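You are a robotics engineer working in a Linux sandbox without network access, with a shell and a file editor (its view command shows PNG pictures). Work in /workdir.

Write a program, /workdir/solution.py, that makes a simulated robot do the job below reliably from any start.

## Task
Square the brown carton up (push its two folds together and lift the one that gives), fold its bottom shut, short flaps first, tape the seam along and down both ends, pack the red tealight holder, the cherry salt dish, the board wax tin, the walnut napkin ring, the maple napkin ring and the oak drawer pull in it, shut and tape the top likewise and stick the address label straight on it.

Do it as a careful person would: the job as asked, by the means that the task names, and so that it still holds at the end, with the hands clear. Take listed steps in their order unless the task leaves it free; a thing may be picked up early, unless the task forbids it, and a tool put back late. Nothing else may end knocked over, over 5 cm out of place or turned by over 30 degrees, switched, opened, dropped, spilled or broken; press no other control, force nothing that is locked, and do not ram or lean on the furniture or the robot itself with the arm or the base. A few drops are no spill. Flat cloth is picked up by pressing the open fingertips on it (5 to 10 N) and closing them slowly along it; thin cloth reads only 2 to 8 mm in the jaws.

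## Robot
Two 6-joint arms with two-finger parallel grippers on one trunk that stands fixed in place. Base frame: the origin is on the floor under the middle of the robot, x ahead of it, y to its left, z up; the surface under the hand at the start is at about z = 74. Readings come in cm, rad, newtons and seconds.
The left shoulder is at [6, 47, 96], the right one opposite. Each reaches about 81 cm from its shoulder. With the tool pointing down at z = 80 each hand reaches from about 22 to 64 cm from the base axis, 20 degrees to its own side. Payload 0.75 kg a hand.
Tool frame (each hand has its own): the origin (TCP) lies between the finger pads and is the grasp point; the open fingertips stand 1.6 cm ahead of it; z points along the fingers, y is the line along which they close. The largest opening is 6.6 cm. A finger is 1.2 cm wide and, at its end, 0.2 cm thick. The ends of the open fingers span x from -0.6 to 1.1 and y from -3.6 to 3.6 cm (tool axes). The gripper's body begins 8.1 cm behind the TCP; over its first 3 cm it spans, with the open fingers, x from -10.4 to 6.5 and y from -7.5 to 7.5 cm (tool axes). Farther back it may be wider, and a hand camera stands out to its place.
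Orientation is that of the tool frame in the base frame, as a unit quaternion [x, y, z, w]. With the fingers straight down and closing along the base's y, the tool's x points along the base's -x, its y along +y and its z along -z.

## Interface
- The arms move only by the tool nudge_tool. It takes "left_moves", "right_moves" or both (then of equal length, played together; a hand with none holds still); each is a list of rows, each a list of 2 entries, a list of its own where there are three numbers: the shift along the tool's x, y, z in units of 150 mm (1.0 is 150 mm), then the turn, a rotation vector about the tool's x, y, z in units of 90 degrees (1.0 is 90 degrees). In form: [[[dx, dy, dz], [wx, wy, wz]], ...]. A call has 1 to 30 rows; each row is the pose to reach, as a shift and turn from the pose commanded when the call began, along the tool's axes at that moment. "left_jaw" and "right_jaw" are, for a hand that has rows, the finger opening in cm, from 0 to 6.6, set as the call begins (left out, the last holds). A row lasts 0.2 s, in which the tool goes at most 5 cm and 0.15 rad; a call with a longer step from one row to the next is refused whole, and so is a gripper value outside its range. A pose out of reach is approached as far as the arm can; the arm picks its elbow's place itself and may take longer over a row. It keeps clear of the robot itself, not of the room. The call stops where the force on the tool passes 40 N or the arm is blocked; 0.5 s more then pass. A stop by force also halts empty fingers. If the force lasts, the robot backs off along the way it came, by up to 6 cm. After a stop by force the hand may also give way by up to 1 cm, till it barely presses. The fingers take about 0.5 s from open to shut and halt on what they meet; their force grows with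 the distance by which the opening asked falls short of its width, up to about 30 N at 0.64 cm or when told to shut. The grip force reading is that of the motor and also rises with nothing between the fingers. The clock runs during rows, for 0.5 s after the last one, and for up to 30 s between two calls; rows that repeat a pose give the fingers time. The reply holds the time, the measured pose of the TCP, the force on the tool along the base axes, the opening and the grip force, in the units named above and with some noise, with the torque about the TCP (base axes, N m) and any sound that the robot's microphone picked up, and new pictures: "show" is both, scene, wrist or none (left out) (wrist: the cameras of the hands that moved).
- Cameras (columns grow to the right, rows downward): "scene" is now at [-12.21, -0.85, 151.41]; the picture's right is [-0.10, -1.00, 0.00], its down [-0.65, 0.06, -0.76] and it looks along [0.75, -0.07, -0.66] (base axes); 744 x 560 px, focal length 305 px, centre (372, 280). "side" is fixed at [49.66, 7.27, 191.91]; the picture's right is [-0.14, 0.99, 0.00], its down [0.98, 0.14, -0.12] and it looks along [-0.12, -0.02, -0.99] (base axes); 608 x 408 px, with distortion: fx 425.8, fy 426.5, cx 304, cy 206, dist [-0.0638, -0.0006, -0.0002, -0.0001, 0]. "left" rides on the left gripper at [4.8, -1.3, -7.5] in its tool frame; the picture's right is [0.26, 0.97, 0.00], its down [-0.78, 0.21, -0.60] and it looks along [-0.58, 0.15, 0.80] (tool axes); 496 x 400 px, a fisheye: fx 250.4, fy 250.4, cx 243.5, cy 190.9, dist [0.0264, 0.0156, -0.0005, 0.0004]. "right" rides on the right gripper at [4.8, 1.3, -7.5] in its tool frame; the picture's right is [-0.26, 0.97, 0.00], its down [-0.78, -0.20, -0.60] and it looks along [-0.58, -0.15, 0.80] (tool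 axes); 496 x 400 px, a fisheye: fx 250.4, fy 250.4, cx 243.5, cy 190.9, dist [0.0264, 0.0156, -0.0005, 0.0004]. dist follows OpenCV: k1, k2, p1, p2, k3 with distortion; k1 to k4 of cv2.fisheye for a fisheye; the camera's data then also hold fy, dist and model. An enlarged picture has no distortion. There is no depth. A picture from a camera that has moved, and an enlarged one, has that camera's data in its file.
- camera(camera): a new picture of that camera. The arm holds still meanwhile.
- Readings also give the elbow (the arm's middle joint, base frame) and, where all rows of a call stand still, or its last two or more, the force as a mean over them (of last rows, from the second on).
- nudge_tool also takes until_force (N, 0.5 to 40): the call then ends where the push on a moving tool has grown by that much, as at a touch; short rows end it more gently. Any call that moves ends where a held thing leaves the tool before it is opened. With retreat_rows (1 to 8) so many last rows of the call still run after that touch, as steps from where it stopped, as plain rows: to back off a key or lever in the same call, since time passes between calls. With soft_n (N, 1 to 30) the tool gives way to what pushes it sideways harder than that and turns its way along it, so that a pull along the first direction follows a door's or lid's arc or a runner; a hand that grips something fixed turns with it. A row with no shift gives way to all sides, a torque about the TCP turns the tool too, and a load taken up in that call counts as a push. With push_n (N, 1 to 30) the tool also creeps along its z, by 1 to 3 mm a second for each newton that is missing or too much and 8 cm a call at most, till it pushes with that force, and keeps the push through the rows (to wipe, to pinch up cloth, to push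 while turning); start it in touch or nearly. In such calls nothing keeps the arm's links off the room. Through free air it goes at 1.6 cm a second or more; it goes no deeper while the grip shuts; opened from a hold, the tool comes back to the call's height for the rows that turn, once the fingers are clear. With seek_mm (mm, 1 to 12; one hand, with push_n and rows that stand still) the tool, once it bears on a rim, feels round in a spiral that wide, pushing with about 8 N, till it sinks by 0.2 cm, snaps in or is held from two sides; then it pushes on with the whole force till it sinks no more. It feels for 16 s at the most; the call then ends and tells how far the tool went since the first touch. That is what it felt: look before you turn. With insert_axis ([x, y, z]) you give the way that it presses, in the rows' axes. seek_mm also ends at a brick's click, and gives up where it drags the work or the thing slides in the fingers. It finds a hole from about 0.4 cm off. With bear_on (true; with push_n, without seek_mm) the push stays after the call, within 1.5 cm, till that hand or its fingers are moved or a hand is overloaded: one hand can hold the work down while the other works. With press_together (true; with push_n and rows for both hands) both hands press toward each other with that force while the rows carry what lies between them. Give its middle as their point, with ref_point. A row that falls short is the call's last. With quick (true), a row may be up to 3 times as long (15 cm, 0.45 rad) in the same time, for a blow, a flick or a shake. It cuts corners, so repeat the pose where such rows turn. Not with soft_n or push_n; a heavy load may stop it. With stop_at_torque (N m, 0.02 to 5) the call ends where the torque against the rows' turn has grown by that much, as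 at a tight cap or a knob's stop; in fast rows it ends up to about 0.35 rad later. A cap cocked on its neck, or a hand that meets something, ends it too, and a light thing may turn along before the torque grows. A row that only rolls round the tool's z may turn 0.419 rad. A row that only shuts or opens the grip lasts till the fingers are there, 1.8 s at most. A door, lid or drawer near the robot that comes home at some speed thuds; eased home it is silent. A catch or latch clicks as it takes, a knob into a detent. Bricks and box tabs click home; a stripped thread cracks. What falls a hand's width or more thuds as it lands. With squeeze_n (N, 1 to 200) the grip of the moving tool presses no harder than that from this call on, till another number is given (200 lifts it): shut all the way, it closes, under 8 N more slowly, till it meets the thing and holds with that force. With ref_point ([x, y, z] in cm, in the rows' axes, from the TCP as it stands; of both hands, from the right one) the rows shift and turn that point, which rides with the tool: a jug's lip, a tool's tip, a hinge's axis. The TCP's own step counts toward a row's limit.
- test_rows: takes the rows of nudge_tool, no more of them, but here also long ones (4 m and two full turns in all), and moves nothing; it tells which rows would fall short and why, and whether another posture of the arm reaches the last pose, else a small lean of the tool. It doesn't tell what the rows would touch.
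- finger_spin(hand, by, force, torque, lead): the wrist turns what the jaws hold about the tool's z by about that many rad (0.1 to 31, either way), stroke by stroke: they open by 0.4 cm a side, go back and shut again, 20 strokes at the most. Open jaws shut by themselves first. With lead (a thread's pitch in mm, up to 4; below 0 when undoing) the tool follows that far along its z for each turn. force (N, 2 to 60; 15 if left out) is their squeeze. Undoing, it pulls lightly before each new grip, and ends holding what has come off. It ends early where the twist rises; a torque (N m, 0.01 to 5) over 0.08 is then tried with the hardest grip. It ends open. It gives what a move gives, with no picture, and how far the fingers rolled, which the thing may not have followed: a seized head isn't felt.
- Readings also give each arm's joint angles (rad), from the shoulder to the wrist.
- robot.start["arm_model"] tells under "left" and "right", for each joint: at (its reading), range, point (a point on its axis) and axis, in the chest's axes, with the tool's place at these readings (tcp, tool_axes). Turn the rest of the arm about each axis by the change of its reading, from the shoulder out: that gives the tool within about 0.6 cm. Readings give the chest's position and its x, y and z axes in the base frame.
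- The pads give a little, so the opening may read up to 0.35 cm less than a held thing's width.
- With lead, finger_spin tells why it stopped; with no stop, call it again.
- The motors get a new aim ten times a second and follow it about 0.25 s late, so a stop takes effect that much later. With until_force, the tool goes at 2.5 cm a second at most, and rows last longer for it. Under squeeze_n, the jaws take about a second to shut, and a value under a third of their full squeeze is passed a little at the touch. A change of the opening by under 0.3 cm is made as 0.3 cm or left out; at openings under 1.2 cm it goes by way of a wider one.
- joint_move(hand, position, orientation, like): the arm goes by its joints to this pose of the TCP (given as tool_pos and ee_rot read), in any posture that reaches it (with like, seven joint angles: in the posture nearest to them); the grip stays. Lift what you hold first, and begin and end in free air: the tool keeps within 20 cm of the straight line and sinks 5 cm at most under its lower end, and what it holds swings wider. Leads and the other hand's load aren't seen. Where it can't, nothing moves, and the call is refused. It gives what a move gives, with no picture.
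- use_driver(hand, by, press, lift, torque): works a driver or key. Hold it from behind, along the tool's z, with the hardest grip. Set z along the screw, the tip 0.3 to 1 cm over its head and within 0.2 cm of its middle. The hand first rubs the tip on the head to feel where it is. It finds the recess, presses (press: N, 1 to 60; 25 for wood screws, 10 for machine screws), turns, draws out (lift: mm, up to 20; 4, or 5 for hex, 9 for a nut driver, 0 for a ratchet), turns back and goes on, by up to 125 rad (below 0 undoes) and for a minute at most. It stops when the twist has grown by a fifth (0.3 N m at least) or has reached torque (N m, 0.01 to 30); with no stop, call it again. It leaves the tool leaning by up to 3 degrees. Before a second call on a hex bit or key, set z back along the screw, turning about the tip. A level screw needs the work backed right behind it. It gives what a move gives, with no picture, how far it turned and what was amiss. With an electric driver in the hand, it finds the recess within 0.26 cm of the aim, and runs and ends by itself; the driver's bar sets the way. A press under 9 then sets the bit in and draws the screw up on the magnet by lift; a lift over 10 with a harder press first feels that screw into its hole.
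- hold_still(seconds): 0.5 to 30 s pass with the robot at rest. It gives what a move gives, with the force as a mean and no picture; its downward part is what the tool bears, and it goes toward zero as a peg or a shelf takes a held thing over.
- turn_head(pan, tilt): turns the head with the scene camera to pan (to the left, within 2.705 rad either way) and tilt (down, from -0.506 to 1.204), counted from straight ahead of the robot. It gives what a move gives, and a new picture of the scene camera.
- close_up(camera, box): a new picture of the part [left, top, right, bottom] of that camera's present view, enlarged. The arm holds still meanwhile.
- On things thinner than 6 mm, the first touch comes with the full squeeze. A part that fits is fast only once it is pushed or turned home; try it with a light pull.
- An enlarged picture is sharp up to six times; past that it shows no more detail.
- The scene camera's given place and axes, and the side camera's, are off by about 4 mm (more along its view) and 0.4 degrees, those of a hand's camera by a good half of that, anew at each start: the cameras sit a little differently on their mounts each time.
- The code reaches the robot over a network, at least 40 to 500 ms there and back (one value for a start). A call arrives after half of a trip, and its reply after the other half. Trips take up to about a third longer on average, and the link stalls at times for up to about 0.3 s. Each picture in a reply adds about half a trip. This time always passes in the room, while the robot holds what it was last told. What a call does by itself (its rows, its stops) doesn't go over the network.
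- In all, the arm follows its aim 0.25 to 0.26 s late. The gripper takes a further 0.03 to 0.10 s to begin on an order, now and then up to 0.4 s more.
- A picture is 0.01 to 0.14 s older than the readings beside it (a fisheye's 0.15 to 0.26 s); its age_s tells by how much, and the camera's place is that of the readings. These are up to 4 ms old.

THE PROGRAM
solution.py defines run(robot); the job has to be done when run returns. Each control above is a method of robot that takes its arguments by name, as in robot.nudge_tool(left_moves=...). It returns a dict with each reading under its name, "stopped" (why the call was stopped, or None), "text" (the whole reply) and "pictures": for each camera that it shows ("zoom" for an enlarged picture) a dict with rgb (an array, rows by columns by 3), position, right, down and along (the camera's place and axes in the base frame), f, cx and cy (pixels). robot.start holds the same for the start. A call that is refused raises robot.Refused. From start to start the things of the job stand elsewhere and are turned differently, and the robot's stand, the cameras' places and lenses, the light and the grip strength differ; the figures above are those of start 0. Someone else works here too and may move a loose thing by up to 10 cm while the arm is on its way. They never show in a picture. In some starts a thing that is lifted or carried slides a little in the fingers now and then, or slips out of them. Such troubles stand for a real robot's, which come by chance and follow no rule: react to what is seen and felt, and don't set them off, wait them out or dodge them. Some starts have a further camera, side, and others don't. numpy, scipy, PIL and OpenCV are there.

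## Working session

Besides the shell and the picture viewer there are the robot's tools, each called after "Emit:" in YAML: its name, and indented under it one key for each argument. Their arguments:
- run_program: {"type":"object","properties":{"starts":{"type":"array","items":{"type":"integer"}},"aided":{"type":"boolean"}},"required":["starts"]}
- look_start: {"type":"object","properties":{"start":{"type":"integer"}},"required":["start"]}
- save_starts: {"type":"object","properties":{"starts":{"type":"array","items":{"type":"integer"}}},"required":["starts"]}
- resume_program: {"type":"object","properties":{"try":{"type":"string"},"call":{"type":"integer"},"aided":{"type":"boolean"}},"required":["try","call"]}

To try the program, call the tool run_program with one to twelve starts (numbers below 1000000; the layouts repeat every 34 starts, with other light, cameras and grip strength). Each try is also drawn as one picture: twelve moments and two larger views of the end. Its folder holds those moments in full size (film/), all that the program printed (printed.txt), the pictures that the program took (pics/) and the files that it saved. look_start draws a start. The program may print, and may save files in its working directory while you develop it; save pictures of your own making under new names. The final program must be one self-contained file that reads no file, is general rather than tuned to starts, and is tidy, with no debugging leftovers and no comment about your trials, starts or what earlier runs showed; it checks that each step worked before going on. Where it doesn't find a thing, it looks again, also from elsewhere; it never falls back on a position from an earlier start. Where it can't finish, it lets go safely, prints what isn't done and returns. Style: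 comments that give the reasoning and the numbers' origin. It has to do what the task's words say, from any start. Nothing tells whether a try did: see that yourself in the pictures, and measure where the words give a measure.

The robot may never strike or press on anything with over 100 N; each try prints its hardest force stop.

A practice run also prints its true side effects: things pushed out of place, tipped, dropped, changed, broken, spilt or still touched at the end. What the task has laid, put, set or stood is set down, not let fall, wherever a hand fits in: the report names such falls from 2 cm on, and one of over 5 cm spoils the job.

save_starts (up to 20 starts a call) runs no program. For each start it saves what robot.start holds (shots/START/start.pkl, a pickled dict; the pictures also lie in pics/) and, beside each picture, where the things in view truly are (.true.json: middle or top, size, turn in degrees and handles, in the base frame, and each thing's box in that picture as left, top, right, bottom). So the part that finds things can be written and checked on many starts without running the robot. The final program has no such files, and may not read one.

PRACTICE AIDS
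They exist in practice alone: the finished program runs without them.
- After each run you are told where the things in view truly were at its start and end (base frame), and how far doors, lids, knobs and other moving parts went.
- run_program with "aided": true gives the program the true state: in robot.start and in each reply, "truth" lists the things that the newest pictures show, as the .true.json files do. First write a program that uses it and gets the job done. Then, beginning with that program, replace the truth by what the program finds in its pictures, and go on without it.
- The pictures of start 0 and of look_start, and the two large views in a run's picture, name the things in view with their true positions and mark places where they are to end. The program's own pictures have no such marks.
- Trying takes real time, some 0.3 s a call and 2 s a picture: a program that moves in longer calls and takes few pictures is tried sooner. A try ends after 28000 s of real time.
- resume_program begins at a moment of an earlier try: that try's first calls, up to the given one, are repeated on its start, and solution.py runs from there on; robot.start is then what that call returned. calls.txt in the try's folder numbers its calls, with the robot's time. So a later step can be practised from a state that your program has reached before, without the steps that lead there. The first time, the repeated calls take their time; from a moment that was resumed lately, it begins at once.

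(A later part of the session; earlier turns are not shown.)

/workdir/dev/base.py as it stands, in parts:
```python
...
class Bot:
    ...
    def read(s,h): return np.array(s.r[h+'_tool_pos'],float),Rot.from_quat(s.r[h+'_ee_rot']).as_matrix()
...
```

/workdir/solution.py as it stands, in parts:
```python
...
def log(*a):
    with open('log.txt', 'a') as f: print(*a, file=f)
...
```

```bash
cd /workdir/dev/p; cat a_core.py
```

```text
"""Makes up a folding carton with two arms: square, shut, tape, pack, shut, tape, label.

Lengths are in cm, forces in N, and angles in degrees unless a name says otherwise. A pose is
(position, rotation matrix) of a TCP in the base frame. A third entry, where there is one, is the
force that the work is expected to put on the tool there.
"""
import itertools
from contextlib import suppress
from functools import partial

import cv2
import numpy as np
from scipy import ndimage
from scipy.optimize import least_squares
from scipy.spatial import Delaunay
from scipy.spatial.transform import Rotation

X, Y, Z = np.eye(3)
NONE = np.zeros(3)
rad, deg = np.radians, np.degrees
TABLE = 74.0  # height of the work top, from the task's words; the fingertips check it by touch
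DECK_FRONT, DECK_TOP = 18.0, 83.0  # the robot's own deck, on which the arms stand


class Trouble(Exception):
    """A step did not come out as it should."""


class Halted(Trouble):
    """The robot cut a move short, or would have had to."""


# ---------------------------------------------------------------------------------------------
# Geometry
# ---------------------------------------------------------------------------------------------

def vec(*values):
    return np.array(values, float)


def unit(v):
    return np.asarray(v, float) / np.linalg.norm(v)


def spin(rotation_vector):
    return Rotation.from_rotvec(rotation_vector).as_matrix()


def spin_of(R):
    return Rotation.from_matrix(R).as_rotvec()


def turn(axis, angle):
    return spin(unit(axis) * rad(angle))


def heading(angle):
    """The level unit vector at this angle from the base's x."""
    return vec(np.cos(rad(angle)), np.sin(rad(angle)), 0)


def azimuth(v):
    return float(deg(np.arctan2(v[1], v[0])))


def level(v):
    return vec(v[0], v[1], 0)


def left_of(v):
    return vec(-v[1], v[0], 0)


def wrap(angle, period=360):
    return (angle + period / 2) % period - period / 2


def frame_zx(z, x):
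    """Tool axes with the fingers along z and the tool's x as near to x as may be."""
    z = unit(z)
    x = unit(x - z * (x @ z))
    return np.column_stack([x, np.cross(z, x), z])


def frame_zy(z, y):
    return frame_zx(z, np.cross(y, z))


def leaning(*leans):
    """Direction of fingers that point down while the wrist leans by (way, angle) pairs."""
    return -unit(Z + sum(np.tan(rad(angle)) * way for way, angle in leans))


DOWN = frame_zy(-Z, Y)
TIP = vec(0, 0, 1.6)  # the fingertips in the tool frame


def tip_at(point, R, force=NONE):
    """The pose that puts the fingertips at a point."""
    return point - R @ TIP, R, force


# ---------------------------------------------------------------------------------------------
# The arms
# ---------------------------------------------------------------------------------------------

def about_y(a):
    return np.array([[np.cos(a), 0, np.sin(a)], [0, 1, 0], [-np.sin(a), 0, np.cos(a)]])


def about_z(a):
    return np.array([[np.cos(a), -np.sin(a), 0], [np.sin(a), np.cos(a), 0], [0, 0, 1]])


class Arm:
    """Kinematics of one arm, how it gives under load, and what it was last told.

    Joint angles are in rad, without the third entry of the readings, which never moves. "Read"
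    poses are those of the robot's interface, "true" ones have the calibration applied.
    """

    # Links and joint ranges as in robot.start["arm_model"]; the upper arm is cranked by BEND.
    UPPER, FORE, HAND, BEND = 30.59, 30.0, 20.0, 0.1974
    REACH = 60.0  # from the shoulder to the wrist, with the elbow still bent by 16 degrees
    LOW = vec(-3.054, -1.815, 0.035, -3.054, -1.8326, -3.054)
    HIGH = vec(3.054, 1.2217, 3.107, 3.054, 2.199, 3.054)
    # The servos of this arm type: give per N m, dead band of their friction and standing bias.
    # Friction grows by 0.55 of the give that the weight causes. The last joint's give includes
    # that of the fingers.
    GIVE = rad([0.5, 0.14, 0.14, 1.0, 0.4, 4.0])
    DEAD = rad([0.1, 0.23, 0.2, 0.18, 0.22, 0.17])
    BIAS = rad([0, 0.2, -0.14, 0, 0, -0.1])

    def __init__(self, name, side):
        self.name, self.side = name, side
        self.shoulder = vec(6, 47 * side, 96)
        self.calibrate(np.zeros(11))
        self.load = []        # (force, point in the tool frame) of what the hand carries
        self.push_at = TIP    # where the expected force of a pose acts
        self.aim = None       # true pose aimed at, with its expected force
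        self.sent = None      # read pose last commanded: the rows of the next call start from it
        self.q = None         # joint angles of the aim
        self.jaw = None       # opening last asked for
        self.slack = np.zeros(6)  # -1..1: on which side of its dead band each joint stands

    def calibrate(self, errors):
        """Takes six joint zero errors, the base's shift and the base's tilt about x and y."""
        self.errors = errors
        self.zero, self.shift = errors[:6], errors[6:9]
        self.tilt = spin(vec(errors[9], errors[10], 0))

    def chain(self, q):
        """Read TCP, tool axes, elbow, wrist and the joints' axes at these angles."""
        waist = about_z(-self.side * q[0])
        elbow = self.shoulder + waist @ about_y(q[1] + self.BEND)[:, 2] * self.UPPER
        fore = waist @ about_y(q[1] + q[2])
        wrist = elbow + fore[:, 2] * self.FORE
        rolled = fore @ about_z(-self.side * q[3])
        R = rolled @ about_y(q[4]) @ about_z(-self.side * q[5])
        axes = [-self.side * Z, waist[:, 1], waist[:, 1], -self.side * fore[:, 2], rolled[:, 1],
                -self.side * R[:, 2]]
        return wrist + R[:, 2] * self.HAND, R, elbow, wrist, axes

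    def true_pose(self, q):
        p, R = self.chain(q + self.zero)[:2]
        return self.shoulder + self.shift + self.tilt @ (p - self.shoulder), self.tilt @ R

    def postures(self, p, R):
        """The joint angles within range that give a true pose: the wrist flipped or not."""
        R = self.tilt.T @ R
        w = self.tilt.T @ (p - self.shift - self.shoulder) - R[:, 2] * self.HAND
        cosine = (w @ w - self.UPPER ** 2 - self.FORE ** 2) / (2 * self.UPPER * self.FORE)
        if abs(cosine) > 1:
            return []
        bend = np.arccos(cosine)
        lean = np.arctan2(np.hypot(w[0], w[1]), w[2]) - np.arctan2(
            self.FORE * np.sin(bend), self.UPPER + self.FORE * cosine)
        waist = np.arctan2(w[1], w[0])
        M = (about_z(waist) @ about_y(lean + bend)).T @ R
        found = []
        for s in (1, -1):
            q = vec(-self.side * waist, lean - self.BEND, bend + self.BEND,
                    -self.side * np.arctan2(s * M[1, 2], s * M[0, 2]),
                    s * np.arccos(np.clip(M[2, 2], -1, 1)),
                    -self.side * np.arctan2(s * M[2, 1], -s * M[2, 0]))
            q = wrap(q - self.zero, 2 * np.pi)
            if np.all(q >= self.LOW) and np.all(q <= self.HIGH):
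                found.append(q)
        return found

    def posture(self, p, R, like=None, bend=0):
        """Of those, the one with the wrist bent down (1) or up (-1), else the nearest to some angles."""
        like = self.q if like is None else like
        found = self.postures(p, R)
        if not found:
            raise Halted(f"the {self.name} hand can't reach {np.round(p)}")
        return min(found, key=lambda q: (q[4] * bend < 0, np.abs(q - like).sum()))

    def within_reach(self, pose):
        """The pose, leant toward the shoulder about its point of work if the wrist is too far out."""
        p, R = pose[:2]
        pivot = p + R @ self.push_at
        wrist, shoulder = p - R[:, 2] * self.HAND - pivot, self.shoulder + self.shift - pivot
        # Low down, the shoulder's stop leaves less reach: the elbow has to bend to get there.
        below = np.arccos(unit(wrist - shoulder)[2]) - (self.HIGH[1] + self.BEND + self.zero[1] - 0.02)
        reach = min(self.REACH, (self.UPPER + self.FORE) * np.cos(max(below, 0)))
        a, b = np.linalg.norm(wrist), np.linalg.norm(shoulder)
        angles = np.arccos(np.clip([wrist @ shoulder / (a * b),
                                    (a * a + b * b - reach ** 2) / (2 * a * b)], -1, 1))
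        if angles[0] <= angles[1]:
            return pose
        lean = turn(np.cross(wrist, shoulder), min(deg(angles[0] - angles[1]), 35))
        return (pivot + lean @ (p - pivot), lean @ R) + tuple(pose[2:])

    def ease(self, *poses):
        """Degrees from the nearest joint stop, or from a straight elbow or wrist, along poses."""
        way = []
        for pose in poses:
            found = [q for q in self.postures(*pose[:2]) if q[4] > 0]
            if not found or (way and np.abs(found[0] - way[-1]).max() > 1.5):  # a wrist would flip
                return -90
            way += found
        q = np.array(way)
        return deg(min((q - self.LOW).min(), (self.HIGH - q).min(), q[:, 2].min() - self.BEND,
                       np.abs(q[:, 4]).min() - 0.1))

    def torques(self, q, force=NONE):
        """Joint torques in N m: from the weights (link masses in kg), and from a force."""
        p, R, elbow, wrist, axes = self.chain(q)
        hubs = [self.shoulder, self.shoulder, elbow, wrist, wrist, wrist]
        links = [(0.8, 0.3 * self.shoulder + 0.7 * elbow, 1), (0.75, (elbow + wrist) / 2, 2),
                 (0.12, wrist + 3 * R[:, 2], 4), (0.75, wrist + R @ vec(-1, 0, 10), 5)]
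        weights = [(-9.81 * mass * Z, at, last) for mass, at, last in links]
        weights += [(weight, p + R @ at, 5) for weight, at in self.load]

        def total(forces):
            F, at, last = (np.array(column) for column in zip(*forces))
            moments = np.cross(at[None] - np.array(hubs)[:, None], F[None])
            borne = last[None] >= np.arange(6)[:, None]
            return np.einsum('jki,ji,jk->j', moments, np.array(axes), borne) / 100

        return total(weights), total([(force, p + R @ self.push_at, 5)])

    def command_for(self, q, force=NONE):
        """The angles to ask for, so that the soft joints come to rest at q."""
        weight, push = self.torques(q, force)
        friction = self.DEAD + 0.55 * np.abs(weight) * self.GIVE
        return q - (weight + push) * self.GIVE - self.BIAS + self.slack * friction


class Body:
    """The robot, moved in true coordinates and with the give of its joints allowed for."""

    ROW_SHIFT, ROW_TURN, ROWS = 4.9, 0.148, 30  # just inside the limits of nudge_tool

    def __init__(self, robot):
        self.robot = robot
        self.reading = self.start = robot.start
        self.left, self.right = Arm('left', 1), Arm('right', -1)
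        self.arms = (self.left, self.right)
        self.heard = []
        for arm in self.arms:
            arm.q = self.angles(arm)
            arm.aim = self.pose(arm) + (NONE,)
            arm.sent = arm.chain(arm.q)[:2]

    def call(self, control, **arguments):
        try:
            reply = getattr(self.robot, control)(**arguments)
        except self.robot.Refused as refusal:
            raise Halted(f'{control} was refused: {refusal}') from refusal
        if 'left_tool_pos' in reply:
            self.reading = reply
        for line in reply['text'].splitlines():
            if line.startswith('heard'):
                self.heard += [word.strip() for word in line[6:].split(',')]
        return reply

    def angles(self, arm):
        return np.delete(np.array(self.reading[arm.name + '_joint angles'], float), 2)

    def joints(self, arm):
        """The angles, and what the finer reading of the position adds to them."""
        q = self.angles(arm)
        return q, np.array(self.reading[arm.name + '_tool_pos']) - arm.chain(q)[0]

    def pose(self, arm):
        """True pose now."""
        q, fine = self.joints(arm)
        p, R = arm.true_pose(q)
        return p + fine, R

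    def tip(self, arm):
        p, R = self.pose(arm)
        return p + R @ TIP

    def lag(self, arm):
        """How far the hand stands from its aim: what it touches shows in this."""
        return self.pose(arm)[0] - arm.aim[0]

    def opening(self, arm):
        return self.reading[arm.name + '_gripper_width']

    def wait(self, seconds):
        self.call('hold_still', seconds=seconds)

    def anchor(self, arm):
        """Sends the hand to its aim again by an absolute move; the rows of later calls build on it."""
        asked = arm.command_for(arm.q)
        p, R = arm.chain(asked)[:2]
        reply = self.call('joint_move', hand=arm.name, position=p.tolist(),
                          orientation=Rotation.from_matrix(R).as_quat().tolist(),
                          like=np.insert(asked, 2, 0).tolist())
        arm.sent = p, R
        if reply['stopped']:
            self.halt(reply['stopped'])

    @staticmethod
    def arc(arm, pose, bend=1):
        """A way to a pose that is even in the joints, so that it may change the wrist's bend."""
        goal = arm.posture(*arm.within_reach(pose)[:2], bend=bend)
        return list(np.linspace(arm.q, goal, int(np.abs(goal - arm.q).max() / 0.11) + 2)[1:])

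    def move(self, left=None, right=None, step=4.0, twist=0.12, hold=0, **options):
        """Takes one hand or both through poses or joint angles, by step cm and twist rad to a row."""
        ways = {arm: [way] if isinstance(way, tuple) else list(way)
                for arm, way in zip(self.arms, (left, right)) if way is not None}
        rows = self.plan(ways, step, twist)
        rows += rows[-1:] * hold
        for first in range(0, len(rows), self.ROWS):
            batch = rows[first:first + self.ROWS]
            for arm in ways:
                p0, R0 = arm.sent
                arm.jaw = options.get(arm.name + '_jaw', arm.jaw)
                options[arm.name + '_moves'] = [
                    [(R0.T @ (p - p0) / 15).tolist(), (spin_of(R0.T @ R) / (np.pi / 2)).tolist()]
                    for p, R in (row[arm][0] for row in batch)]
            reply = self.call('nudge_tool', **options)
            for arm in ways:
                arm.sent, arm.aim, arm.q, arm.slack = batch[-1][arm]
            if reply['stopped']:
                self.halt(reply['stopped'])
            if 'out of reach' in reply['text']:
                self.halt('a hand fell short of its way')
        if any(np.abs(self.angles(arm) - arm.q).max() > 1.5 for arm in ways):
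            self.halt('a wrist has flipped')

    def plan(self, ways, step, twist):
        """Rows as {arm: (read pose to ask for, aim, its angles, slack)}."""
        def between(a, b, share):
            pose = (a[0] + (b[0] - a[0]) * share, a[1] @ spin(spin_of(a[1].T @ b[1]) * share))
            return pose + tuple(f + (g - f) * share for f, g in zip(a[2:], b[2:]))

        def parts(pairs, shift, angle):
            need = [1e-6]
            for a, b in pairs:
                need += [np.linalg.norm(b[0] - a[0]) / shift,
                         np.linalg.norm(spin_of(a[1].T @ b[1])) / angle]
                # The softest way to push gives 1 cm for about 4 N.
                need += [np.linalg.norm(g - f) / 4 / shift for f, g in zip(a[2:], b[2:])]
            return int(np.ceil(max(need) - 1e-7))

        last = {arm: (arm.sent, arm.aim, arm.q, arm.slack) for arm in ways}
        before = {arm: arm.slack for arm in ways}
        rows = []
        try:
            for index in range(max(map(len, ways.values()))):
                legs, jointed = {}, {}
                for arm, way in ways.items():
                    goal = way[min(index, len(way) - 1)]
                    if not isinstance(goal, tuple):
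                        jointed[arm], goal = (last[arm][2], goal), arm.true_pose(goal)
                    legs[arm] = (last[arm][1], (goal + (NONE,))[:3])
                count = parts(legs.values(), step, twist)
                for i in range(1, count + 1):
                    new = {}
                    for arm, (a, b) in legs.items():
                        was = last[arm][2]
                        if arm in jointed:
                            q = np.average(jointed[arm], axis=0, weights=(count - i, i))
                            aim = arm.true_pose(q) + (NONE,)
                        else:
                            aim = arm.within_reach(between(a, b, i / count))
                            q = arm.posture(*aim[:2], like=was)
                        if np.abs(q - was).max() > 0.9:
                            raise Halted(f'the {arm.name} wrist would flip near {np.round(aim[0])}')
                        # A joint crosses its dead band once it has turned back by about 0.1 deg.
                        arm.slack = np.clip(arm.slack + (q - was) / rad(0.08), -1, 1)
                        new[arm] = (arm.chain(arm.command_for(q, aim[2]))[:2], aim, q, arm.slack)
                    fine = parts([(last[arm][0], new[arm][0]) for arm in ways],
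                                 self.ROW_SHIFT, self.ROW_TURN)
                    rows += [{arm: (between(last[arm][0], new[arm][0], j / fine),) + new[arm][1:]
                              for arm in ways} for j in range(1, fine + 1)]
                    last = new
        finally:
            for arm in ways:
                arm.slack = before[arm]
        return rows

    def shift(self, arm, by, **options):
        self.move(**{arm.name: (arm.aim[0] + by, arm.aim[1])}, **options)

    def go(self, arm, way, **options):
        self.move(**{arm.name: way}, **options)

    def jaws(self, arm, width, rows=4, **options):
        self.move(**{arm.name: arm.aim, arm.name + '_jaw': width}, hold=rows - 1, **options)

    def halt(self, reason):
        """After a stop the robot's aims are no longer ours: start afresh from where it stands."""
        for arm in self.arms:
            arm.q = self.angles(arm)
            arm.aim = self.pose(arm) + (NONE,)
            arm.sent = arm.chain(arm.q)[:2]
        raise Halted(reason)
```

```bash
cd /workdir/dev; cat > final.py <<'EOF'
"""Builds /workdir/solution.py (or the given path) from p/[a-k]_*.py without the development lines."""
import glob, re, sys
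out = []
for f in sorted(glob.glob('/workdir/dev/p/[a-k]_*.py')):
    for line in open(f).read().splitlines():
        s = line.strip()
        if re.match(r'log(_\w+)?\(', s) or 'Dev.shots' in s or s.endswith('# dev'):
            continue
        out.append(line)
open(sys.argv[1] if len(sys.argv) > 1 else '/workdir/solution.py', 'w').write('\n'.join(out).rstrip() + '\n')
EOF
python3 final.py /tmp/final.py; python3 -m py_compile /tmp/final.py && echo ok; python3 -m pyflakes /tmp/final.py 2>&1 | head; wc /tmp/final.py; awk 'length>110' /tmp/final.py | wc -l; awk 'length>100' /tmp/final.py | wc -l; awk 'length>105' /tmp/final.py | wc -l
python3 - <<'EOF'
import ast,re,collections
src=open('/tmp/final.py').read(); t=ast.parse(src)
names=collections.Counter()
for n in ast.walk(t):
    if isinstance(n,ast.Name) and isinstance(n.ctx,ast.Load): names[n.id]+=1
    if isinstance(n,ast.Attribute) and isinstance(n.ctx,ast.Load): names[n.attr]+=1
for n in ast.walk(t):
    if isinstance(n,(ast.FunctionDef,ast.ClassDef)) and not names[n.name] and not n.name.startswith('__'): print('unused def',n.name,n.lineno)
    if isinstance(n,ast.Attribute) and isinstance(n.ctx,ast.Store) and not names[n.attr]: print('unused attr',n.attr,n.lineno)
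    if isinstance(n,ast.Name) and isinstance(n.ctx,ast.Store) and not names[n.id] and n.id!='_': print('unused name',n.id,n.lineno)
for f in ast.walk(t):
    if isinstance(f,ast.FunctionDef):
        st={}; ld=set()
        for n in ast.walk(f):
            if isinstance(n,ast.Name):
                (ld.add(n.id) if isinstance(n.ctx,ast.Load) else st.setdefault(n.id,n.lineno))
        for a in f.args.args: st.setdefault(a.arg,f.lineno)
        u=[(k,v) for k,v in st.items() if k not in ld and k not in('_','self')]
        if u: print('in',f.name,u)
for n in ast.walk(t):
    if isinstance(n,(ast.Import,ast.ImportFrom)):
        for a in n.names:
            if not names[a.asname or a.name]: print('unused import',a.name)
EOF
```

```text
ok
python3.13: No module named pyflakes
  2741  16795 134544 /tmp/final.py
16
102
40
unused def tip 293
unused def onto 453
unused attr heard 261
unused attr heard 2323
unused attr heard 276
in quarter_turn [('ahead', 1725)]
in roll [('p', 2333)]
```

```bash
cd /workdir/dev/p; cat b_sight.py c_things.py | head -c 29000
```

```text
# ---------------------------------------------------------------------------------------------
# Pictures
# ---------------------------------------------------------------------------------------------

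class View:
    """A picture without distortion, and the camera that took it."""

    def __init__(self, picture, mount=np.zeros(6)):
        self.rgb = np.asarray(picture['rgb'], np.float32)
        self.size = vec(*self.rgb.shape[1::-1])
        self.f, self.centre = picture['f'], vec(picture['cx'], picture['cy'])
        self.given = vec(*picture['position']), np.array(
            [picture['right'], picture['down'], picture['along']], float)
        self.tinted = None
        self.remount(mount)

    def remount(self, mount):
        """Corrects the camera by a shift and a rotation vector in its own axes."""
        position, axes = self.given
        self.position, self.axes = position + mount[:3] @ axes, spin(mount[3:]).T @ axes

    def carried(self, read, true):
        """Moves the camera along with a hand, from that hand's read pose to its true one."""
        R = true[1] @ read[1].T
        self.position, self.axes = true[0] + R @ (self.position - read[0]), self.axes @ R.T
        return self

    def project(self, points):
        local = (np.asarray(points, float) - self.position) @ self.axes.T
        return self.centre + self.f * local[..., :2] / local[..., 2:]

    def rays(self, pixels):
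        flat = (np.asarray(pixels, float) - self.centre) / self.f
        return flat @ self.axes[:2] + self.axes[2]

    def onto(self, pixels, z):
        """Where these pixels lie if they show something at that height."""
        rays = self.rays(pixels)
        return self.position + rays * (z - self.position[2]) / rays[..., 2:]

    def scale(self, point):
        """Pixels to the cm at a point."""
        return self.f / ((point - self.position) @ self.axes[2])

    def tints(self):
        """Each pixel's tint (see Thing). Most of a picture of the work top is wood or card."""
        if self.tinted is None:
            tone = np.log(blurred(self.rgb, 1.0) + 10)
            tone = np.dstack([tone[..., 0] - tone[..., 1], tone[..., 2] - tone[..., 1], tone[..., 1]])
            wooden = (tone[..., 0] > 0.03) & (tone[..., 0] < 0.3) & (tone[..., 1] < -0.12)
            self.tinted = tone - np.median(tone[wooden] if wooden.any() else tone[0], axis=0)
        return self.tinted

    def shows(self, pixels, margin=2):
        return np.all((pixels >= margin) & (pixels <= self.size - 1 - margin), axis=-1)


def sample(image, pixels):
    """The image's values at any array of (column, row)."""
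    pixels = np.asarray(pixels, np.float32)
    flat = pixels.reshape(-1, 2)
    padded = np.resize(flat, (len(flat) // 512 + 1, 512, 2))  # remap wants a modest 2-D map
    values = cv2.remap(image, padded, None, cv2.INTER_LINEAR, borderMode=cv2.BORDER_REPLICATE)
    return values.reshape(-1, *image.shape[2:])[:len(flat)].reshape(
        pixels.shape[:-1] + image.shape[2:])


def blurred(image, sigma):
    return cv2.GaussianBlur(image, (0, 0), sigma)


def peaks(strength, steps):
    """For each row: the step of its highest value, refined by a parabola, and that value."""
    rows = np.arange(len(strength))
    best = np.argmax(strength[:, 1:-1], axis=1) + 1
    a, b, c = (strength[rows, best + i] for i in (-1, 0, 1))
    share = np.clip((a - c) / np.minimum(2 * (a - 2 * b + c), -1e-9), -0.5, 0.5)
    return steps[best] + share * (steps[1] - steps[0]), np.where((b >= a) & (b >= c), b, 0)


# ---------------------------------------------------------------------------------------------
# Calibration: the open fingertips, seen by the scene camera, tie the arms and the camera together
# ---------------------------------------------------------------------------------------------

# The last 3 cm of the open finger on the tool's +y side, as measured in enlarged pictures: four
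# corners at the tip, then four farther back. The other finger is its mirror image.
FINGER = np.array([[x, y, z] for z, xs, ys in ((1.6, (-0.16, 0.84), (3.3, 3.44)),
                                               (-1.4, (-1.26, 1.45), (3.61, 4.78)))
                   for x in xs for y in ys])


def finger_outline(view, pose, corners):
    """Points on a finger's outline as weights of its corners, and the outward normals there."""
    pixels = view.project(pose[0] + corners @ pose[1].T)
    hull = cv2.convexHull(pixels.astype(np.float32), returnPoints=False).ravel()
    weights, normals = [], []
    for a, b in zip(hull, np.roll(hull, -1)):
        along = pixels[b] - pixels[a]
        length = np.linalg.norm(along)
        if min(a, b) < 4 and length > 1:  # between two rear corners the finger goes on
            count = int(length / 6) + 1
            for share in (np.arange(count) + 0.5) / count:
                weights.append(np.eye(8)[a] * (1 - share) + np.eye(8)[b] * share)
                normals.append(vec(along[1], -along[0]) / length)
    return np.array(weights), np.array(normals)


class FingerShot:
    """One picture of an open hand, with the joint angles at which it was taken."""

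    def __init__(self, view, arm, q, fine):
        self.view, self.arm, self.q, self.fine = view, arm, q, fine
        # The fingers are nearly black. In the logarithm their edges look alike in any light.
        self.bright = blurred(view.rgb.max(axis=2), 0.8)
        self.tone = np.log(self.bright + 15)
        self.marks = None  # outline points in the tool frame, their normals, where they were seen

    def pose(self):
        p, R = self.arm.true_pose(self.q)
        return p + self.fine, R

    def outlines(self):
        p, R = self.pose()
        for corners in (FINGER, FINGER * vec(1, -1, 1)):
            weights, normals = finger_outline(self.view, (p, R), corners)
            points = weights @ corners
            yield points, normals, self.view.project(p + points @ R.T)

    def search(self, reach):
        """Slides each finger's outline over the picture, up to reach cm, to its best fit."""
        tone = blurred(self.tone, 2.5)
        slope = np.dstack(np.gradient(tone)[::-1])
        span = np.arange(-1, 1, 2 / 70) * reach * self.view.scale(self.pose()[0])
        shifts = np.stack(np.meshgrid(span, span), -1).reshape(-1, 1, 2)
        marks = []
        for points, normals, pixels in self.outlines():
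            rise = np.einsum('sij,ij->si', sample(slope, pixels + shifts), normals)
            fit = np.clip(rise / 0.07, -1, 1).mean(axis=1)
            if fit.max() > 0.55:
                marks.append((points, normals, pixels + shifts[np.argmax(fit)]))
        self.marks = [np.concatenate(column) for column in zip(*marks)]

    def snap(self, reach):
        """Looks for the step from dark to light within reach pixels of each outline point."""
        points, normals, pixels = (np.concatenate(column) for column in zip(*self.outlines()))
        steps = np.arange(-reach - 1, reach + 1.1, 0.5)
        across = pixels[:, None] + steps[:, None] * normals[:, None]
        offset, _ = peaks(np.gradient(sample(self.bright, across), axis=1), steps)
        seen = pixels + offset[:, None] * normals
        inside, outside = (sample(self.tone, seen + k * normals) for k in (-2.5, 2.5))
        good = (outside - inside > 0.35) & (np.abs(offset) < reach) & self.view.shows(seen, 4)
        self.marks = [points[good], normals[good], seen[good]]

    def forget_picture(self):
        self.view.rgb = self.bright = self.tone = None

    def misses(self):
        """How far each mark lies off the outline, in pixels."""
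        if not self.marks:
            return np.zeros(0)
        points, normals, seen = self.marks
        p, R = self.pose()
        return np.sum((self.view.project(p + points @ R.T) - seen) * normals, axis=1)


# ---------------------------------------------------------------------------------------------
# Finding things by their edges
# ---------------------------------------------------------------------------------------------

class Edges:
    """How well strokes in space agree with the edges in a picture.

    A stroke is a pair of points close together on an edge of a thing. Each pixel holds its edge's
    direction as (cos, sin) of twice the angle, so the lighter side doesn't matter. Its length
    levels off toward 1 above the contrast of wood grain, so one strong edge outweighs nothing.
    """

    GRAIN = 0.002  # squared step of the log colour from pixel to pixel that counts half

    def __init__(self, view):
        self.view = view
        down, right = np.gradient(blurred(np.log(view.rgb + 10), 1.0), axis=(0, 1))
        field = np.dstack([(right ** 2 - down ** 2).sum(axis=2), 2 * (right * down).sum(axis=2)])
        field /= np.linalg.norm(field, axis=2, keepdims=True) + self.GRAIN
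        field[[0, -1]] = field[:, [0, -1]] = 0
        self.fields = {0: field}

    def leave_out(self, solids):
        """Clears the parts of the picture that convex sets of points cover, with 0.5 cm to spare."""
        mask = np.zeros(self.fields[0].shape[:2], np.uint8)
        for points in solids:
            scale = self.view.scale(points).min()
            if scale > 0:  # wholly ahead of the camera
                hull = cv2.convexHull(self.view.project(points).round().astype(np.int32))
                cv2.fillConvexPoly(mask, hull, 1)
                cv2.polylines(mask, [hull], True, 1, int(scale) + 1)
        self.fields = {0: self.fields[0] * (1 - mask[..., None])}

    def agreement(self, strokes, blur=0):
        """From -1 to 1 for each stroke; blur, in pixels, lets near misses count."""
        if blur not in self.fields:
            self.fields[blur] = blurred(self.fields[0], blur)
        ends = self.view.project(strokes)
        u, v = np.moveaxis(ends[..., 1, :] - ends[..., 0, :], -1, 0)
        found = sample(self.fields[blur], ends.mean(axis=-2))
        return (found[..., 0] * (v * v - u * u) - found[..., 1] * 2 * u * v) / (u * u + v * v + 1e-9)

    def sweep(self, strokes, shifts, blur):
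        """The mean agreement of the strokes at each of many level shifts."""
        middles, ends = strokes.mean(axis=1), self.view.project(strokes)
        u, v = (ends[:, 1] - ends[:, 0]).T
        wanted = np.column_stack([v * v - u * u, -2 * u * v]) / (u * u + v * v + 1e-9)[:, None]
        self.agreement(strokes, blur)
        found = sample(self.fields[blur], self.view.project(middles + shifts[:, None]))
        return np.einsum('sij,ij->s', found, wanted) / len(strokes)


def level_grid(reach_x, reach_y, step):
    xs, ys = (np.arange(-int(r / step), int(r / step) + 1) * step for r in (reach_x, reach_y))
    return np.array([(x, y, 0) for x in xs for y in ys])


def climb(merit, start, steps, rounds=4):
    """Pattern search: tries each value a step up and down, and halves the steps when none helps."""
    best, steps = np.array(start, float), np.array(steps, float)
    top = merit(best)
    for _ in range(rounds):
        for _ in range(12):
            before = top
            for change in np.diag(steps)[steps > 0]:
                for trial in (best + change, best - change):
                    value = merit(trial)
                    if value > top:
                        best, top = trial, value
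                        break
            if top == before:
                break
        steps /= 2
    return best, top


def line(a, b, spacing=1.5):
    """Strokes along a straight edge."""
    a, b = np.asarray(a, float), np.asarray(b, float)
    count = max(1, round(np.linalg.norm(b - a) / spacing))
    shares = (np.arange(count)[:, None] + vec(0.4, 0.6)) / count
    return a + shares[..., None] * (b - a)


def circle(centre, radius, first=0, last=360, count=20):
    """Strokes along a level circle, or the part of it between two headings."""
    angles = rad(first + (last - first) * (np.arange(count)[:, None] + vec(0.4, 0.6)) / count)
    return centre + radius * np.stack([np.cos(angles), np.sin(angles), 0 * angles], -1)


def placed(points, x, y, yaw):
    """Points of a thing's own frame, with that frame set on the table."""
    return points @ about_z(rad(yaw)).T + vec(x, y, TABLE)


# ---------------------------------------------------------------------------------------------
# The carton
# ---------------------------------------------------------------------------------------------

# The carton's make: inner length and width, the walls' height, the flaps' reach, the card's
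# thickness. The short flaps' creases lie one card lower, so that they fold in under the long ones.
LENGTH, WIDTH, HEIGHT, FLAP, CARD = 22.0, 16.0, 10.1, 8.1, 0.35
LONG, SHORT = [0, 2], [1, 3]  # walls and their flaps, counted round the tube


class Carton:
    """The carton's place and shape.

    Its state is x, y, yaw, the angle between a long and a short wall, and how far each flap is
    folded in: four at the tube's upper or far end, then four at its lower or near end. It either
    lies on a long wall, or stands with its tube's middle at a height over the table.
    """

    def __init__(self, state, height=None):
        self.state, self.height = np.array(state, float), height
        self.fit = 0.0
        x, y, self.yaw, self.corner = self.state[:4]
        self.flaps = self.state[4:8]
        self.e = heading(self.yaw)  # along the long walls
        self.n = left_of(self.e)
        if height is None:
            self.centre = vec(x, y, TABLE + CARD + WIDTH / 2 * np.sin(rad(self.corner)))
            self.axes = np.array([self.e, Z, self.n])
        else:
            self.centre = vec(x, y, TABLE + height)
            self.axes = np.array([self.e, self.n, Z])
        self.top = self.centre + (HEIGHT + CARD) / 2 * Z  # of a standing carton's shut flaps

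    def changed(self, entries, values):
        state = self.state.copy()
        state[entries] = values
        return Carton(state, self.height)

    def variants(self):
        """What the carton may look like after a step that broke off."""
        if self.height is None:
            return [self.changed(3, corner) for corner in (2, *range(10, 91, 8))]
        return [self.changed([4, 5, 6, 7], flaps * 2)
                for flaps in ([-45, 0], [0, 0], [-30, 88], [0, 88], [52, 88], [90, 90])]

    def creases(self):
        """The tube's four inner corners, halfway along it."""
        long, short = LENGTH / 2 * X, WIDTH / 2 * heading(self.corner)
        corners = np.array([-long - short, long - short, long + short, short - long])
        return self.centre + corners @ self.axes

    def panels(self):
        """Corners of the four walls and the eight flaps, in the middle of the card."""
        first = self.creases()
        along = np.roll(first, -1, axis=0) - first
        way = along / np.linalg.norm(along, axis=1, keepdims=True)
        tube = self.axes[2]
        out = np.cross(way, tube) * np.linalg.det(self.axes)
        first = first + out * CARD / 2
        half = HEIGHT / 2 - CARD * vec(0, 1, 0, 1)[:, None]
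        quads = [np.stack([first - half * tube, first + along - half * tube,
                           first + along + half * tube, first + half * tube], 1)]
        for end, angles in ((1, self.state[4:8]), (-1, self.state[8:])):
            angles = rad(angles)[:, None]
            reach = FLAP * (end * tube * np.cos(angles) - out * np.sin(angles))
            a = first + end * half * tube + 0.3 * way  # flaps are cut 0.3 narrower on each side
            b = a + along - 0.6 * way
            quads.append(np.stack([a, b, b + reach, a + reach], 1))
        return np.concatenate(quads)

    def distance(self, points):
        """From each of the points to the nearest card."""
        quads = self.panels()
        offsets = points[..., None, :] - quads[:, 0]
        for side in (quads[:, 1] - quads[:, 0], quads[:, 3] - quads[:, 0]):
            share = np.sum(offsets * side, axis=-1) / np.sum(side * side, axis=-1)
            offsets = offsets - np.clip(share, 0, 1)[..., None] * side
        return np.linalg.norm(offsets, axis=-1).min(axis=-1) - CARD / 2

    def tracing(self, camera):
        """The edges that a camera sees: each stroke's weights of the corners, and its panel."""
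        quads = self.panels()
        weights = []
        for index, quad in enumerate(quads):
            if index < 4:
                sides = [1] if index % 2 or self.corner > 15 else []
            else:
                sides = [1, 2, 3] + [0] * int(abs(self.state[index]) > 15)
            for side in sides:
                a, b = 4 * index + side, 4 * index + (side + 1) % 4
                length = np.linalg.norm(quad[side] - quad[(side + 1) % 4])
                weights.append(line(np.eye(48)[a], np.eye(48)[b], 1.5 * np.sqrt(2) / length))
        weights = np.concatenate(weights)
        points = weights.mean(axis=1) @ quads.reshape(-1, 3)
        rays = camera - points
        rays /= np.linalg.norm(rays, axis=1, keepdims=True)
        seen = points[:, 0] + rays[:, 0] * (DECK_TOP - points[:, 2]) / rays[:, 2] > DECK_FRONT
        for quad in quads:
            basis = np.linalg.inv([quad[1] - quad[0], quad[3] - quad[0],
                                   unit(np.cross(quad[1] - quad[0], quad[3] - quad[0]))])
            local, slope = (points - quad[0]) @ basis, rays @ basis
            distance = -local[:, 2] / (slope[:, 2] + 1e-12)
            hit = local[:, :2] + slope[:, :2] * distance[:, None]
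            seen &= ~((distance > 0.25) & np.all((hit > 0) & (hit < 1), axis=1))
        weights = weights[seen]
        return weights, np.argmax(weights[:, 0], axis=1) // 4

    def strokes(self, weights):
        return weights @ self.panels().reshape(-1, 3)

    def flap_fit(self, edges, flap, angle):
        """How well an upper flap would fit the picture at an angle; a few strokes prove little."""
        carton = self.changed(4 + flap, angle)
        weights, panels = carton.tracing(edges.view.position)
        strokes = carton.strokes(weights[panels == 4 + flap])
        return edges.agreement(strokes, 1).sum() / (len(strokes) + 6) if len(strokes) else 0.0

    def refined(self, edges, entries, steps):
        """The same carton with some entries of its state fitted to a picture."""
        carton = self
        for blur, share in ((3, 1), (1, 0.3)):
            weights = carton.tracing(edges.view.position)[0]

            def merit(values):
                return edges.agreement(self.changed(entries, values).strokes(weights), blur).mean()

            values, _ = climb(merit, carton.state[entries], np.multiply(steps, share), 3)
            carton = self.changed(entries, values)
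        carton.fit = edges.agreement(carton.strokes(weights)).mean()
        return carton

    def located(self, edges, reach, turns):
        """The same carton, looked for within reach (x, y) of its place and at these turns."""
        shifts = level_grid(*reach, 1.0)
        blur = round(0.45 * edges.view.scale(self.centre))
        leads = []
        for by in turns:
            turned = self.changed(2, self.yaw + by)
            strokes = turned.strokes(turned.tracing(edges.view.position)[0])
            scores = edges.sweep(strokes[::2], shifts, blur)
            x, y = self.state[:2] + shifts[np.argmax(scores), :2]
            leads.append((scores.max(), x, y, turned.yaw))
        found = [self.changed([0, 1, 2], lead[1:]).refined(edges, [0, 1, 2], [0.5, 0.5, 1.5])
                 for lead in sorted(leads)[-4:]]
        return max(found, key=lambda carton: carton.fit)


FLAT = [2] + [0] * 8  # the shape of the carton as it comes


# ---------------------------------------------------------------------------------------------
# The other things
# ---------------------------------------------------------------------------------------------

def block(low, high):
    return np.array(list(itertools.product(*zip(low, high))), float)


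def lathed(*profile):
    """Points on a turned shape given as (radius, height) pairs."""
    return np.concatenate([circle(z * Z, r, count=24).mean(axis=1) for r, z in profile])


def outline(corners, spacing=1.0):
    return np.concatenate([line(a, b, spacing) for a, b in zip(corners, np.roll(corners, -1, axis=0))])


def rectangle(x0, x1, y0, y1, z):
    return outline([(x0, y0, z), (x1, y0, z), (x1, y1, z), (x0, y1, z)])


def silhouette(view, points):
    """Strokes round the outline of a convex thing."""
    hull = cv2.convexHull(view.project(points).astype(np.float32), returnPoints=False).ravel()
    return outline(points[hull], 0.8)


class Thing:
    """A rigid thing on the table, known by its outline, some marks on it and its tint.

    All points are in the thing's own frame, with z from its foot. A tint is the log of the
    colour less that of the table's wood, as (red - green, blue - green, green).
    """

    enough = 0.4  # the merit from which it counts as seen; stray edges give up to 0.25

    def __init__(self, name, solid, marks, spots, tint, bulk, period=0, foot=0.0):
        self.name, self.solid, self.marks = name, solid, marks
        self.spots, self.tint = np.array(spots, float), vec(*tint)
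        self.bulk = bulk      # rounded boxes that contain it: x from, to, y from, to, rounding, top
        self.period = period  # the turn after which it looks the same; 0 if it is round
        self.foot = foot      # height of what it stands on, over the table
        self.place = None     # x, y, yaw where it was last seen

    def at(self, points, place=None):
        place = self.place if place is None else place
        return placed(np.asarray(points, float), *place) + self.foot * Z

    def own(self, points, place):
        return (points - self.at(NONE, place)) @ about_z(rad(place[2]))

    def points(self, place=None):
        marks = self.marks.reshape(-1, 3)
        return self.at(marks if self.solid is None else np.concatenate([self.solid, marks]), place)

    def distance(self, points):
        """From each of the points to the thing; below 0 inside it."""
        own = self.own(points, self.place)
        gaps = []
        for x0, x1, y0, y1, rounding, top in self.bulk:
            beyond = np.maximum((x0, y0) - own[..., :2], own[..., :2] - (x1, y1))
            aside = np.linalg.norm(np.maximum(beyond, 0), axis=-1) + np.minimum(beyond.max(axis=-1), 0)
            aside, above = aside - rounding, own[..., 2] - top
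            gaps.append(np.where((aside > 0) & (above > 0), np.hypot(aside, above),
                                 np.maximum(aside, above)))
        return np.min(gaps, axis=0)

    def strokes(self, view, place):
        marks = self.at(self.marks, place)
        if self.solid is None:
            return marks
        return np.concatenate([silhouette(view, self.at(self.solid, place)), marks])

    def likeness(self, view, points):
        """How well the tint fits, from 0 to 1. Light and shade count less than hue."""
        off = (sample(view.tints(), view.project(points)) - self.tint) / vec(0.11, 0.11, 0.45)
        return np.exp(-0.5 * np.sum(off ** 2, axis=-1)).mean(axis=-1)

    def find(self, edges, near, reach):
        """Its best place within reach (x, y) of a point, and its merit there, from 0 to 1."""
        view, shifts = edges.view, level_grid(*reach, 0.7)
        blur = round(0.3 * view.scale(vec(*near[:2], TABLE)))
        leads = []
        for yaw in np.arange(0, self.period, 5) if self.period else [0]:
            place = (*near[:2], yaw)
            likeness = self.likeness(view, self.at(self.spots, place) + shifts[:, None])
            likely = np.argsort(likeness)[-max(300, np.sum(likeness > 0.7)):]
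            scores = edges.sweep(self.strokes(view, place), shifts[likely], blur) * likeness[likely]
            leads += [(scores[i], *(near[:2] + shifts[likely[i], :2]), yaw)
                      for i in np.argsort(scores)[-3:]]
        found = [self.traced(edges, lead[1:]) for lead in sorted(leads)[-3:]]
        return max(((place, fit * np.sqrt(self.likeness(view, self.at(self.spots, place))))
                    for place, fit in found), key=lambda pair: pair[1])

    def traced(self, edges, place, stages=((3, 0.4), (1, 0.1))):
        """The nearby place that suits the edges best, by stages of (blur, step), and its fit."""
        for blur, step in stages:
            own = self.own(self.strokes(edges.view, place), place)
            place, _ = climb(lambda at: edges.agreement(self.at(own, at), blur).mean(), place,
                             [step, step, 5 * step * bool(self.period)], 3)
        return place, edges.agreement(self.at(own, place)).mean()


BOARD = 1.2  # the goods wait on a board this thick
NO_STROKES = np.zeros((0, 2, 3))


def ring_of_spots(radius, z):
    return circle(z * Z, radius, count=10).mean(axis=1)


class Ware(Thing):
    """One of the goods, made of convex parts on an upright axis.

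    After a fall it may rest upside down or on its side, that is, tilted about its y.
    """

    def __init__(self, name, parts, radii, tint, period=0, side=90, under=None):
        """Takes the radii of a circle and of the tint on its top, its tilt on its side, and the
        tint of the rest of it if that differs.
        """
        super().__init__(name, None, NO_STROKES, [], tint, [], period, BOARD)
        self.make = parts, radii, (tint, under or tint), period
        self.tilts = (0, 180, side)
        self.resting(0)

    def resting(self, tilt):
        parts, (mark, spot), tints, period = self.make
        R, points = about_y(rad(tilt)), np.concatenate(parts)
        _, radius, top = points.max(axis=0)
        shift = -vec(R[0, 2] * top / 2, 0, (points @ R[2]).min())
        self.parts = [part @ R.T + shift for part in parts]
        self.solid, self.on_side = np.concatenate(self.parts), tilt % 180 > 0
        sole = cv2.convexHull(points[points[:, 2] == 0, :2].astype(np.float32))[:, 0] @ [X, Y]
        self.ends = [(-R[:, 2], outline(sole) @ R.T + shift),
                     (R[:, 2], circle(top * Z, mark) @ R.T + shift if mark else NO_STROKES)]
        length, _, height = self.solid.max(axis=0)
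        self.spots = ring_of_spots(0.8 if tilt else spot, height - 0.3 * self.on_side)
        self.tint, self.period = vec(*tints[tilt > 0]), 360 if self.on_side else period
        self.bulk = [(-length, length, -radius, radius, 0, height) if self.period
                     else (0, 0, 0, 0, radius, height)]
        return self

    def upper_part(self):
        return max(self.parts, key=lambda part: part[:, 2].max())

    def strokes(self, view, place):
        """What shows of its parts' outlines, and the marks on the end that faces the camera."""
        camera = self.own(view.position, place)
        parts = sorted(self.parts, key=lambda part: -part.mean(axis=0) @ camera)
        front, *behind = (self.at(part, place) for part in parts)
        strokes = [self.at(marks, place) for way, marks in self.ends if way @ camera > 0]
        for edge in (silhouette(view, part) for part in behind):
            hidden = Delaunay(view.project(front)).find_simplex(view.project(edge[:, 0])) >= 0
            strokes.append(edge[~hidden])
        return np.concatenate(strokes + [silhouette(view, front)])


# Sizes and tints are those of the wares, the gun and the label as the scene camera shows them.
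def make_goods():
    """In the task's order."""
    cube = [block((-2.6, -2.6, 0), (2.6, 2.6, 3.4))]
    bowl = [lathed((2.1, 0), (2.77, 0.75), (2.77, 3))]
    tin = [lathed((2.6, 0), (2.7, 2.3))]
    barrel = [lathed((2.1, 0), (2.44, 1), (2.44, 2), (2.1, 3))]
    knob = [lathed((1.5, 2.2), (2.08, 2.7), (2.08, 2.9), (1.3, 3.5)), lathed((1.6, 0), (1.6, 0.4))]
    return [Ware('red tealight holder', cube, (2, 2.3), (0.4, 0.19, -0.58), period=90),
            Ware('cherry salt dish', bowl, (2.33, 2.55), (0.19, -0.02, -0.16)),
            Ware('board wax tin', tin, (2.3, 1.8), (-0.4, 0.1, -0.3), under=(-0.13, 0.21, 0.2)),
            Ware('walnut napkin ring', barrel, (1.68, 1.85), (-0.01, 0.17, -0.48)),
            Ware('maple napkin ring', barrel, (1.68, 1.85), (-0.11, 0.15, 0.24)),
            Ware('oak drawer pull', knob, (None, 1.0), (0, 0, -0.09), side=78)]


def make_board():
    spots = [(x, y, BOARD) for x in (-8.2, 0, 8.2) for y in (-12.2, -4.4, 4.4, 12.2)]
    return Thing('board of goods', None, rectangle(-9, 9, -13, 13, BOARD), spots,
                 (-0.28, 0.2, -0.35), [(-9, 9, -13, 13, 0, BOARD)], 180)


# The tape gun's frame is that in which it lies on its side plate: the origin is under the roll's
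# hub, and x points from the handle to the roller.
ROLLER = vec(10.6, -6, 2.9)
HEAD = [lathed((5.4, 0.5), (5.4, 5.3)), lathed((1.22, 0.3), (1.22, 5.4)) + level(ROLLER),
        np.array([(-7.4, 1.4, 0), (-7.4, -4.3, 0), (10.1, -6.8, 0), (10.7, -5.9, 0), (3, 1.4, 0)])]
HANDLE = block((-18.85, -3.6, 1.7), (-6.2, -1.6, 4.5))
RED, ORANGE = (0.79, 0.2, -0.8), (0.24, -0.39, -0.42)  # of the handle and of the tape


def make_gun(
```

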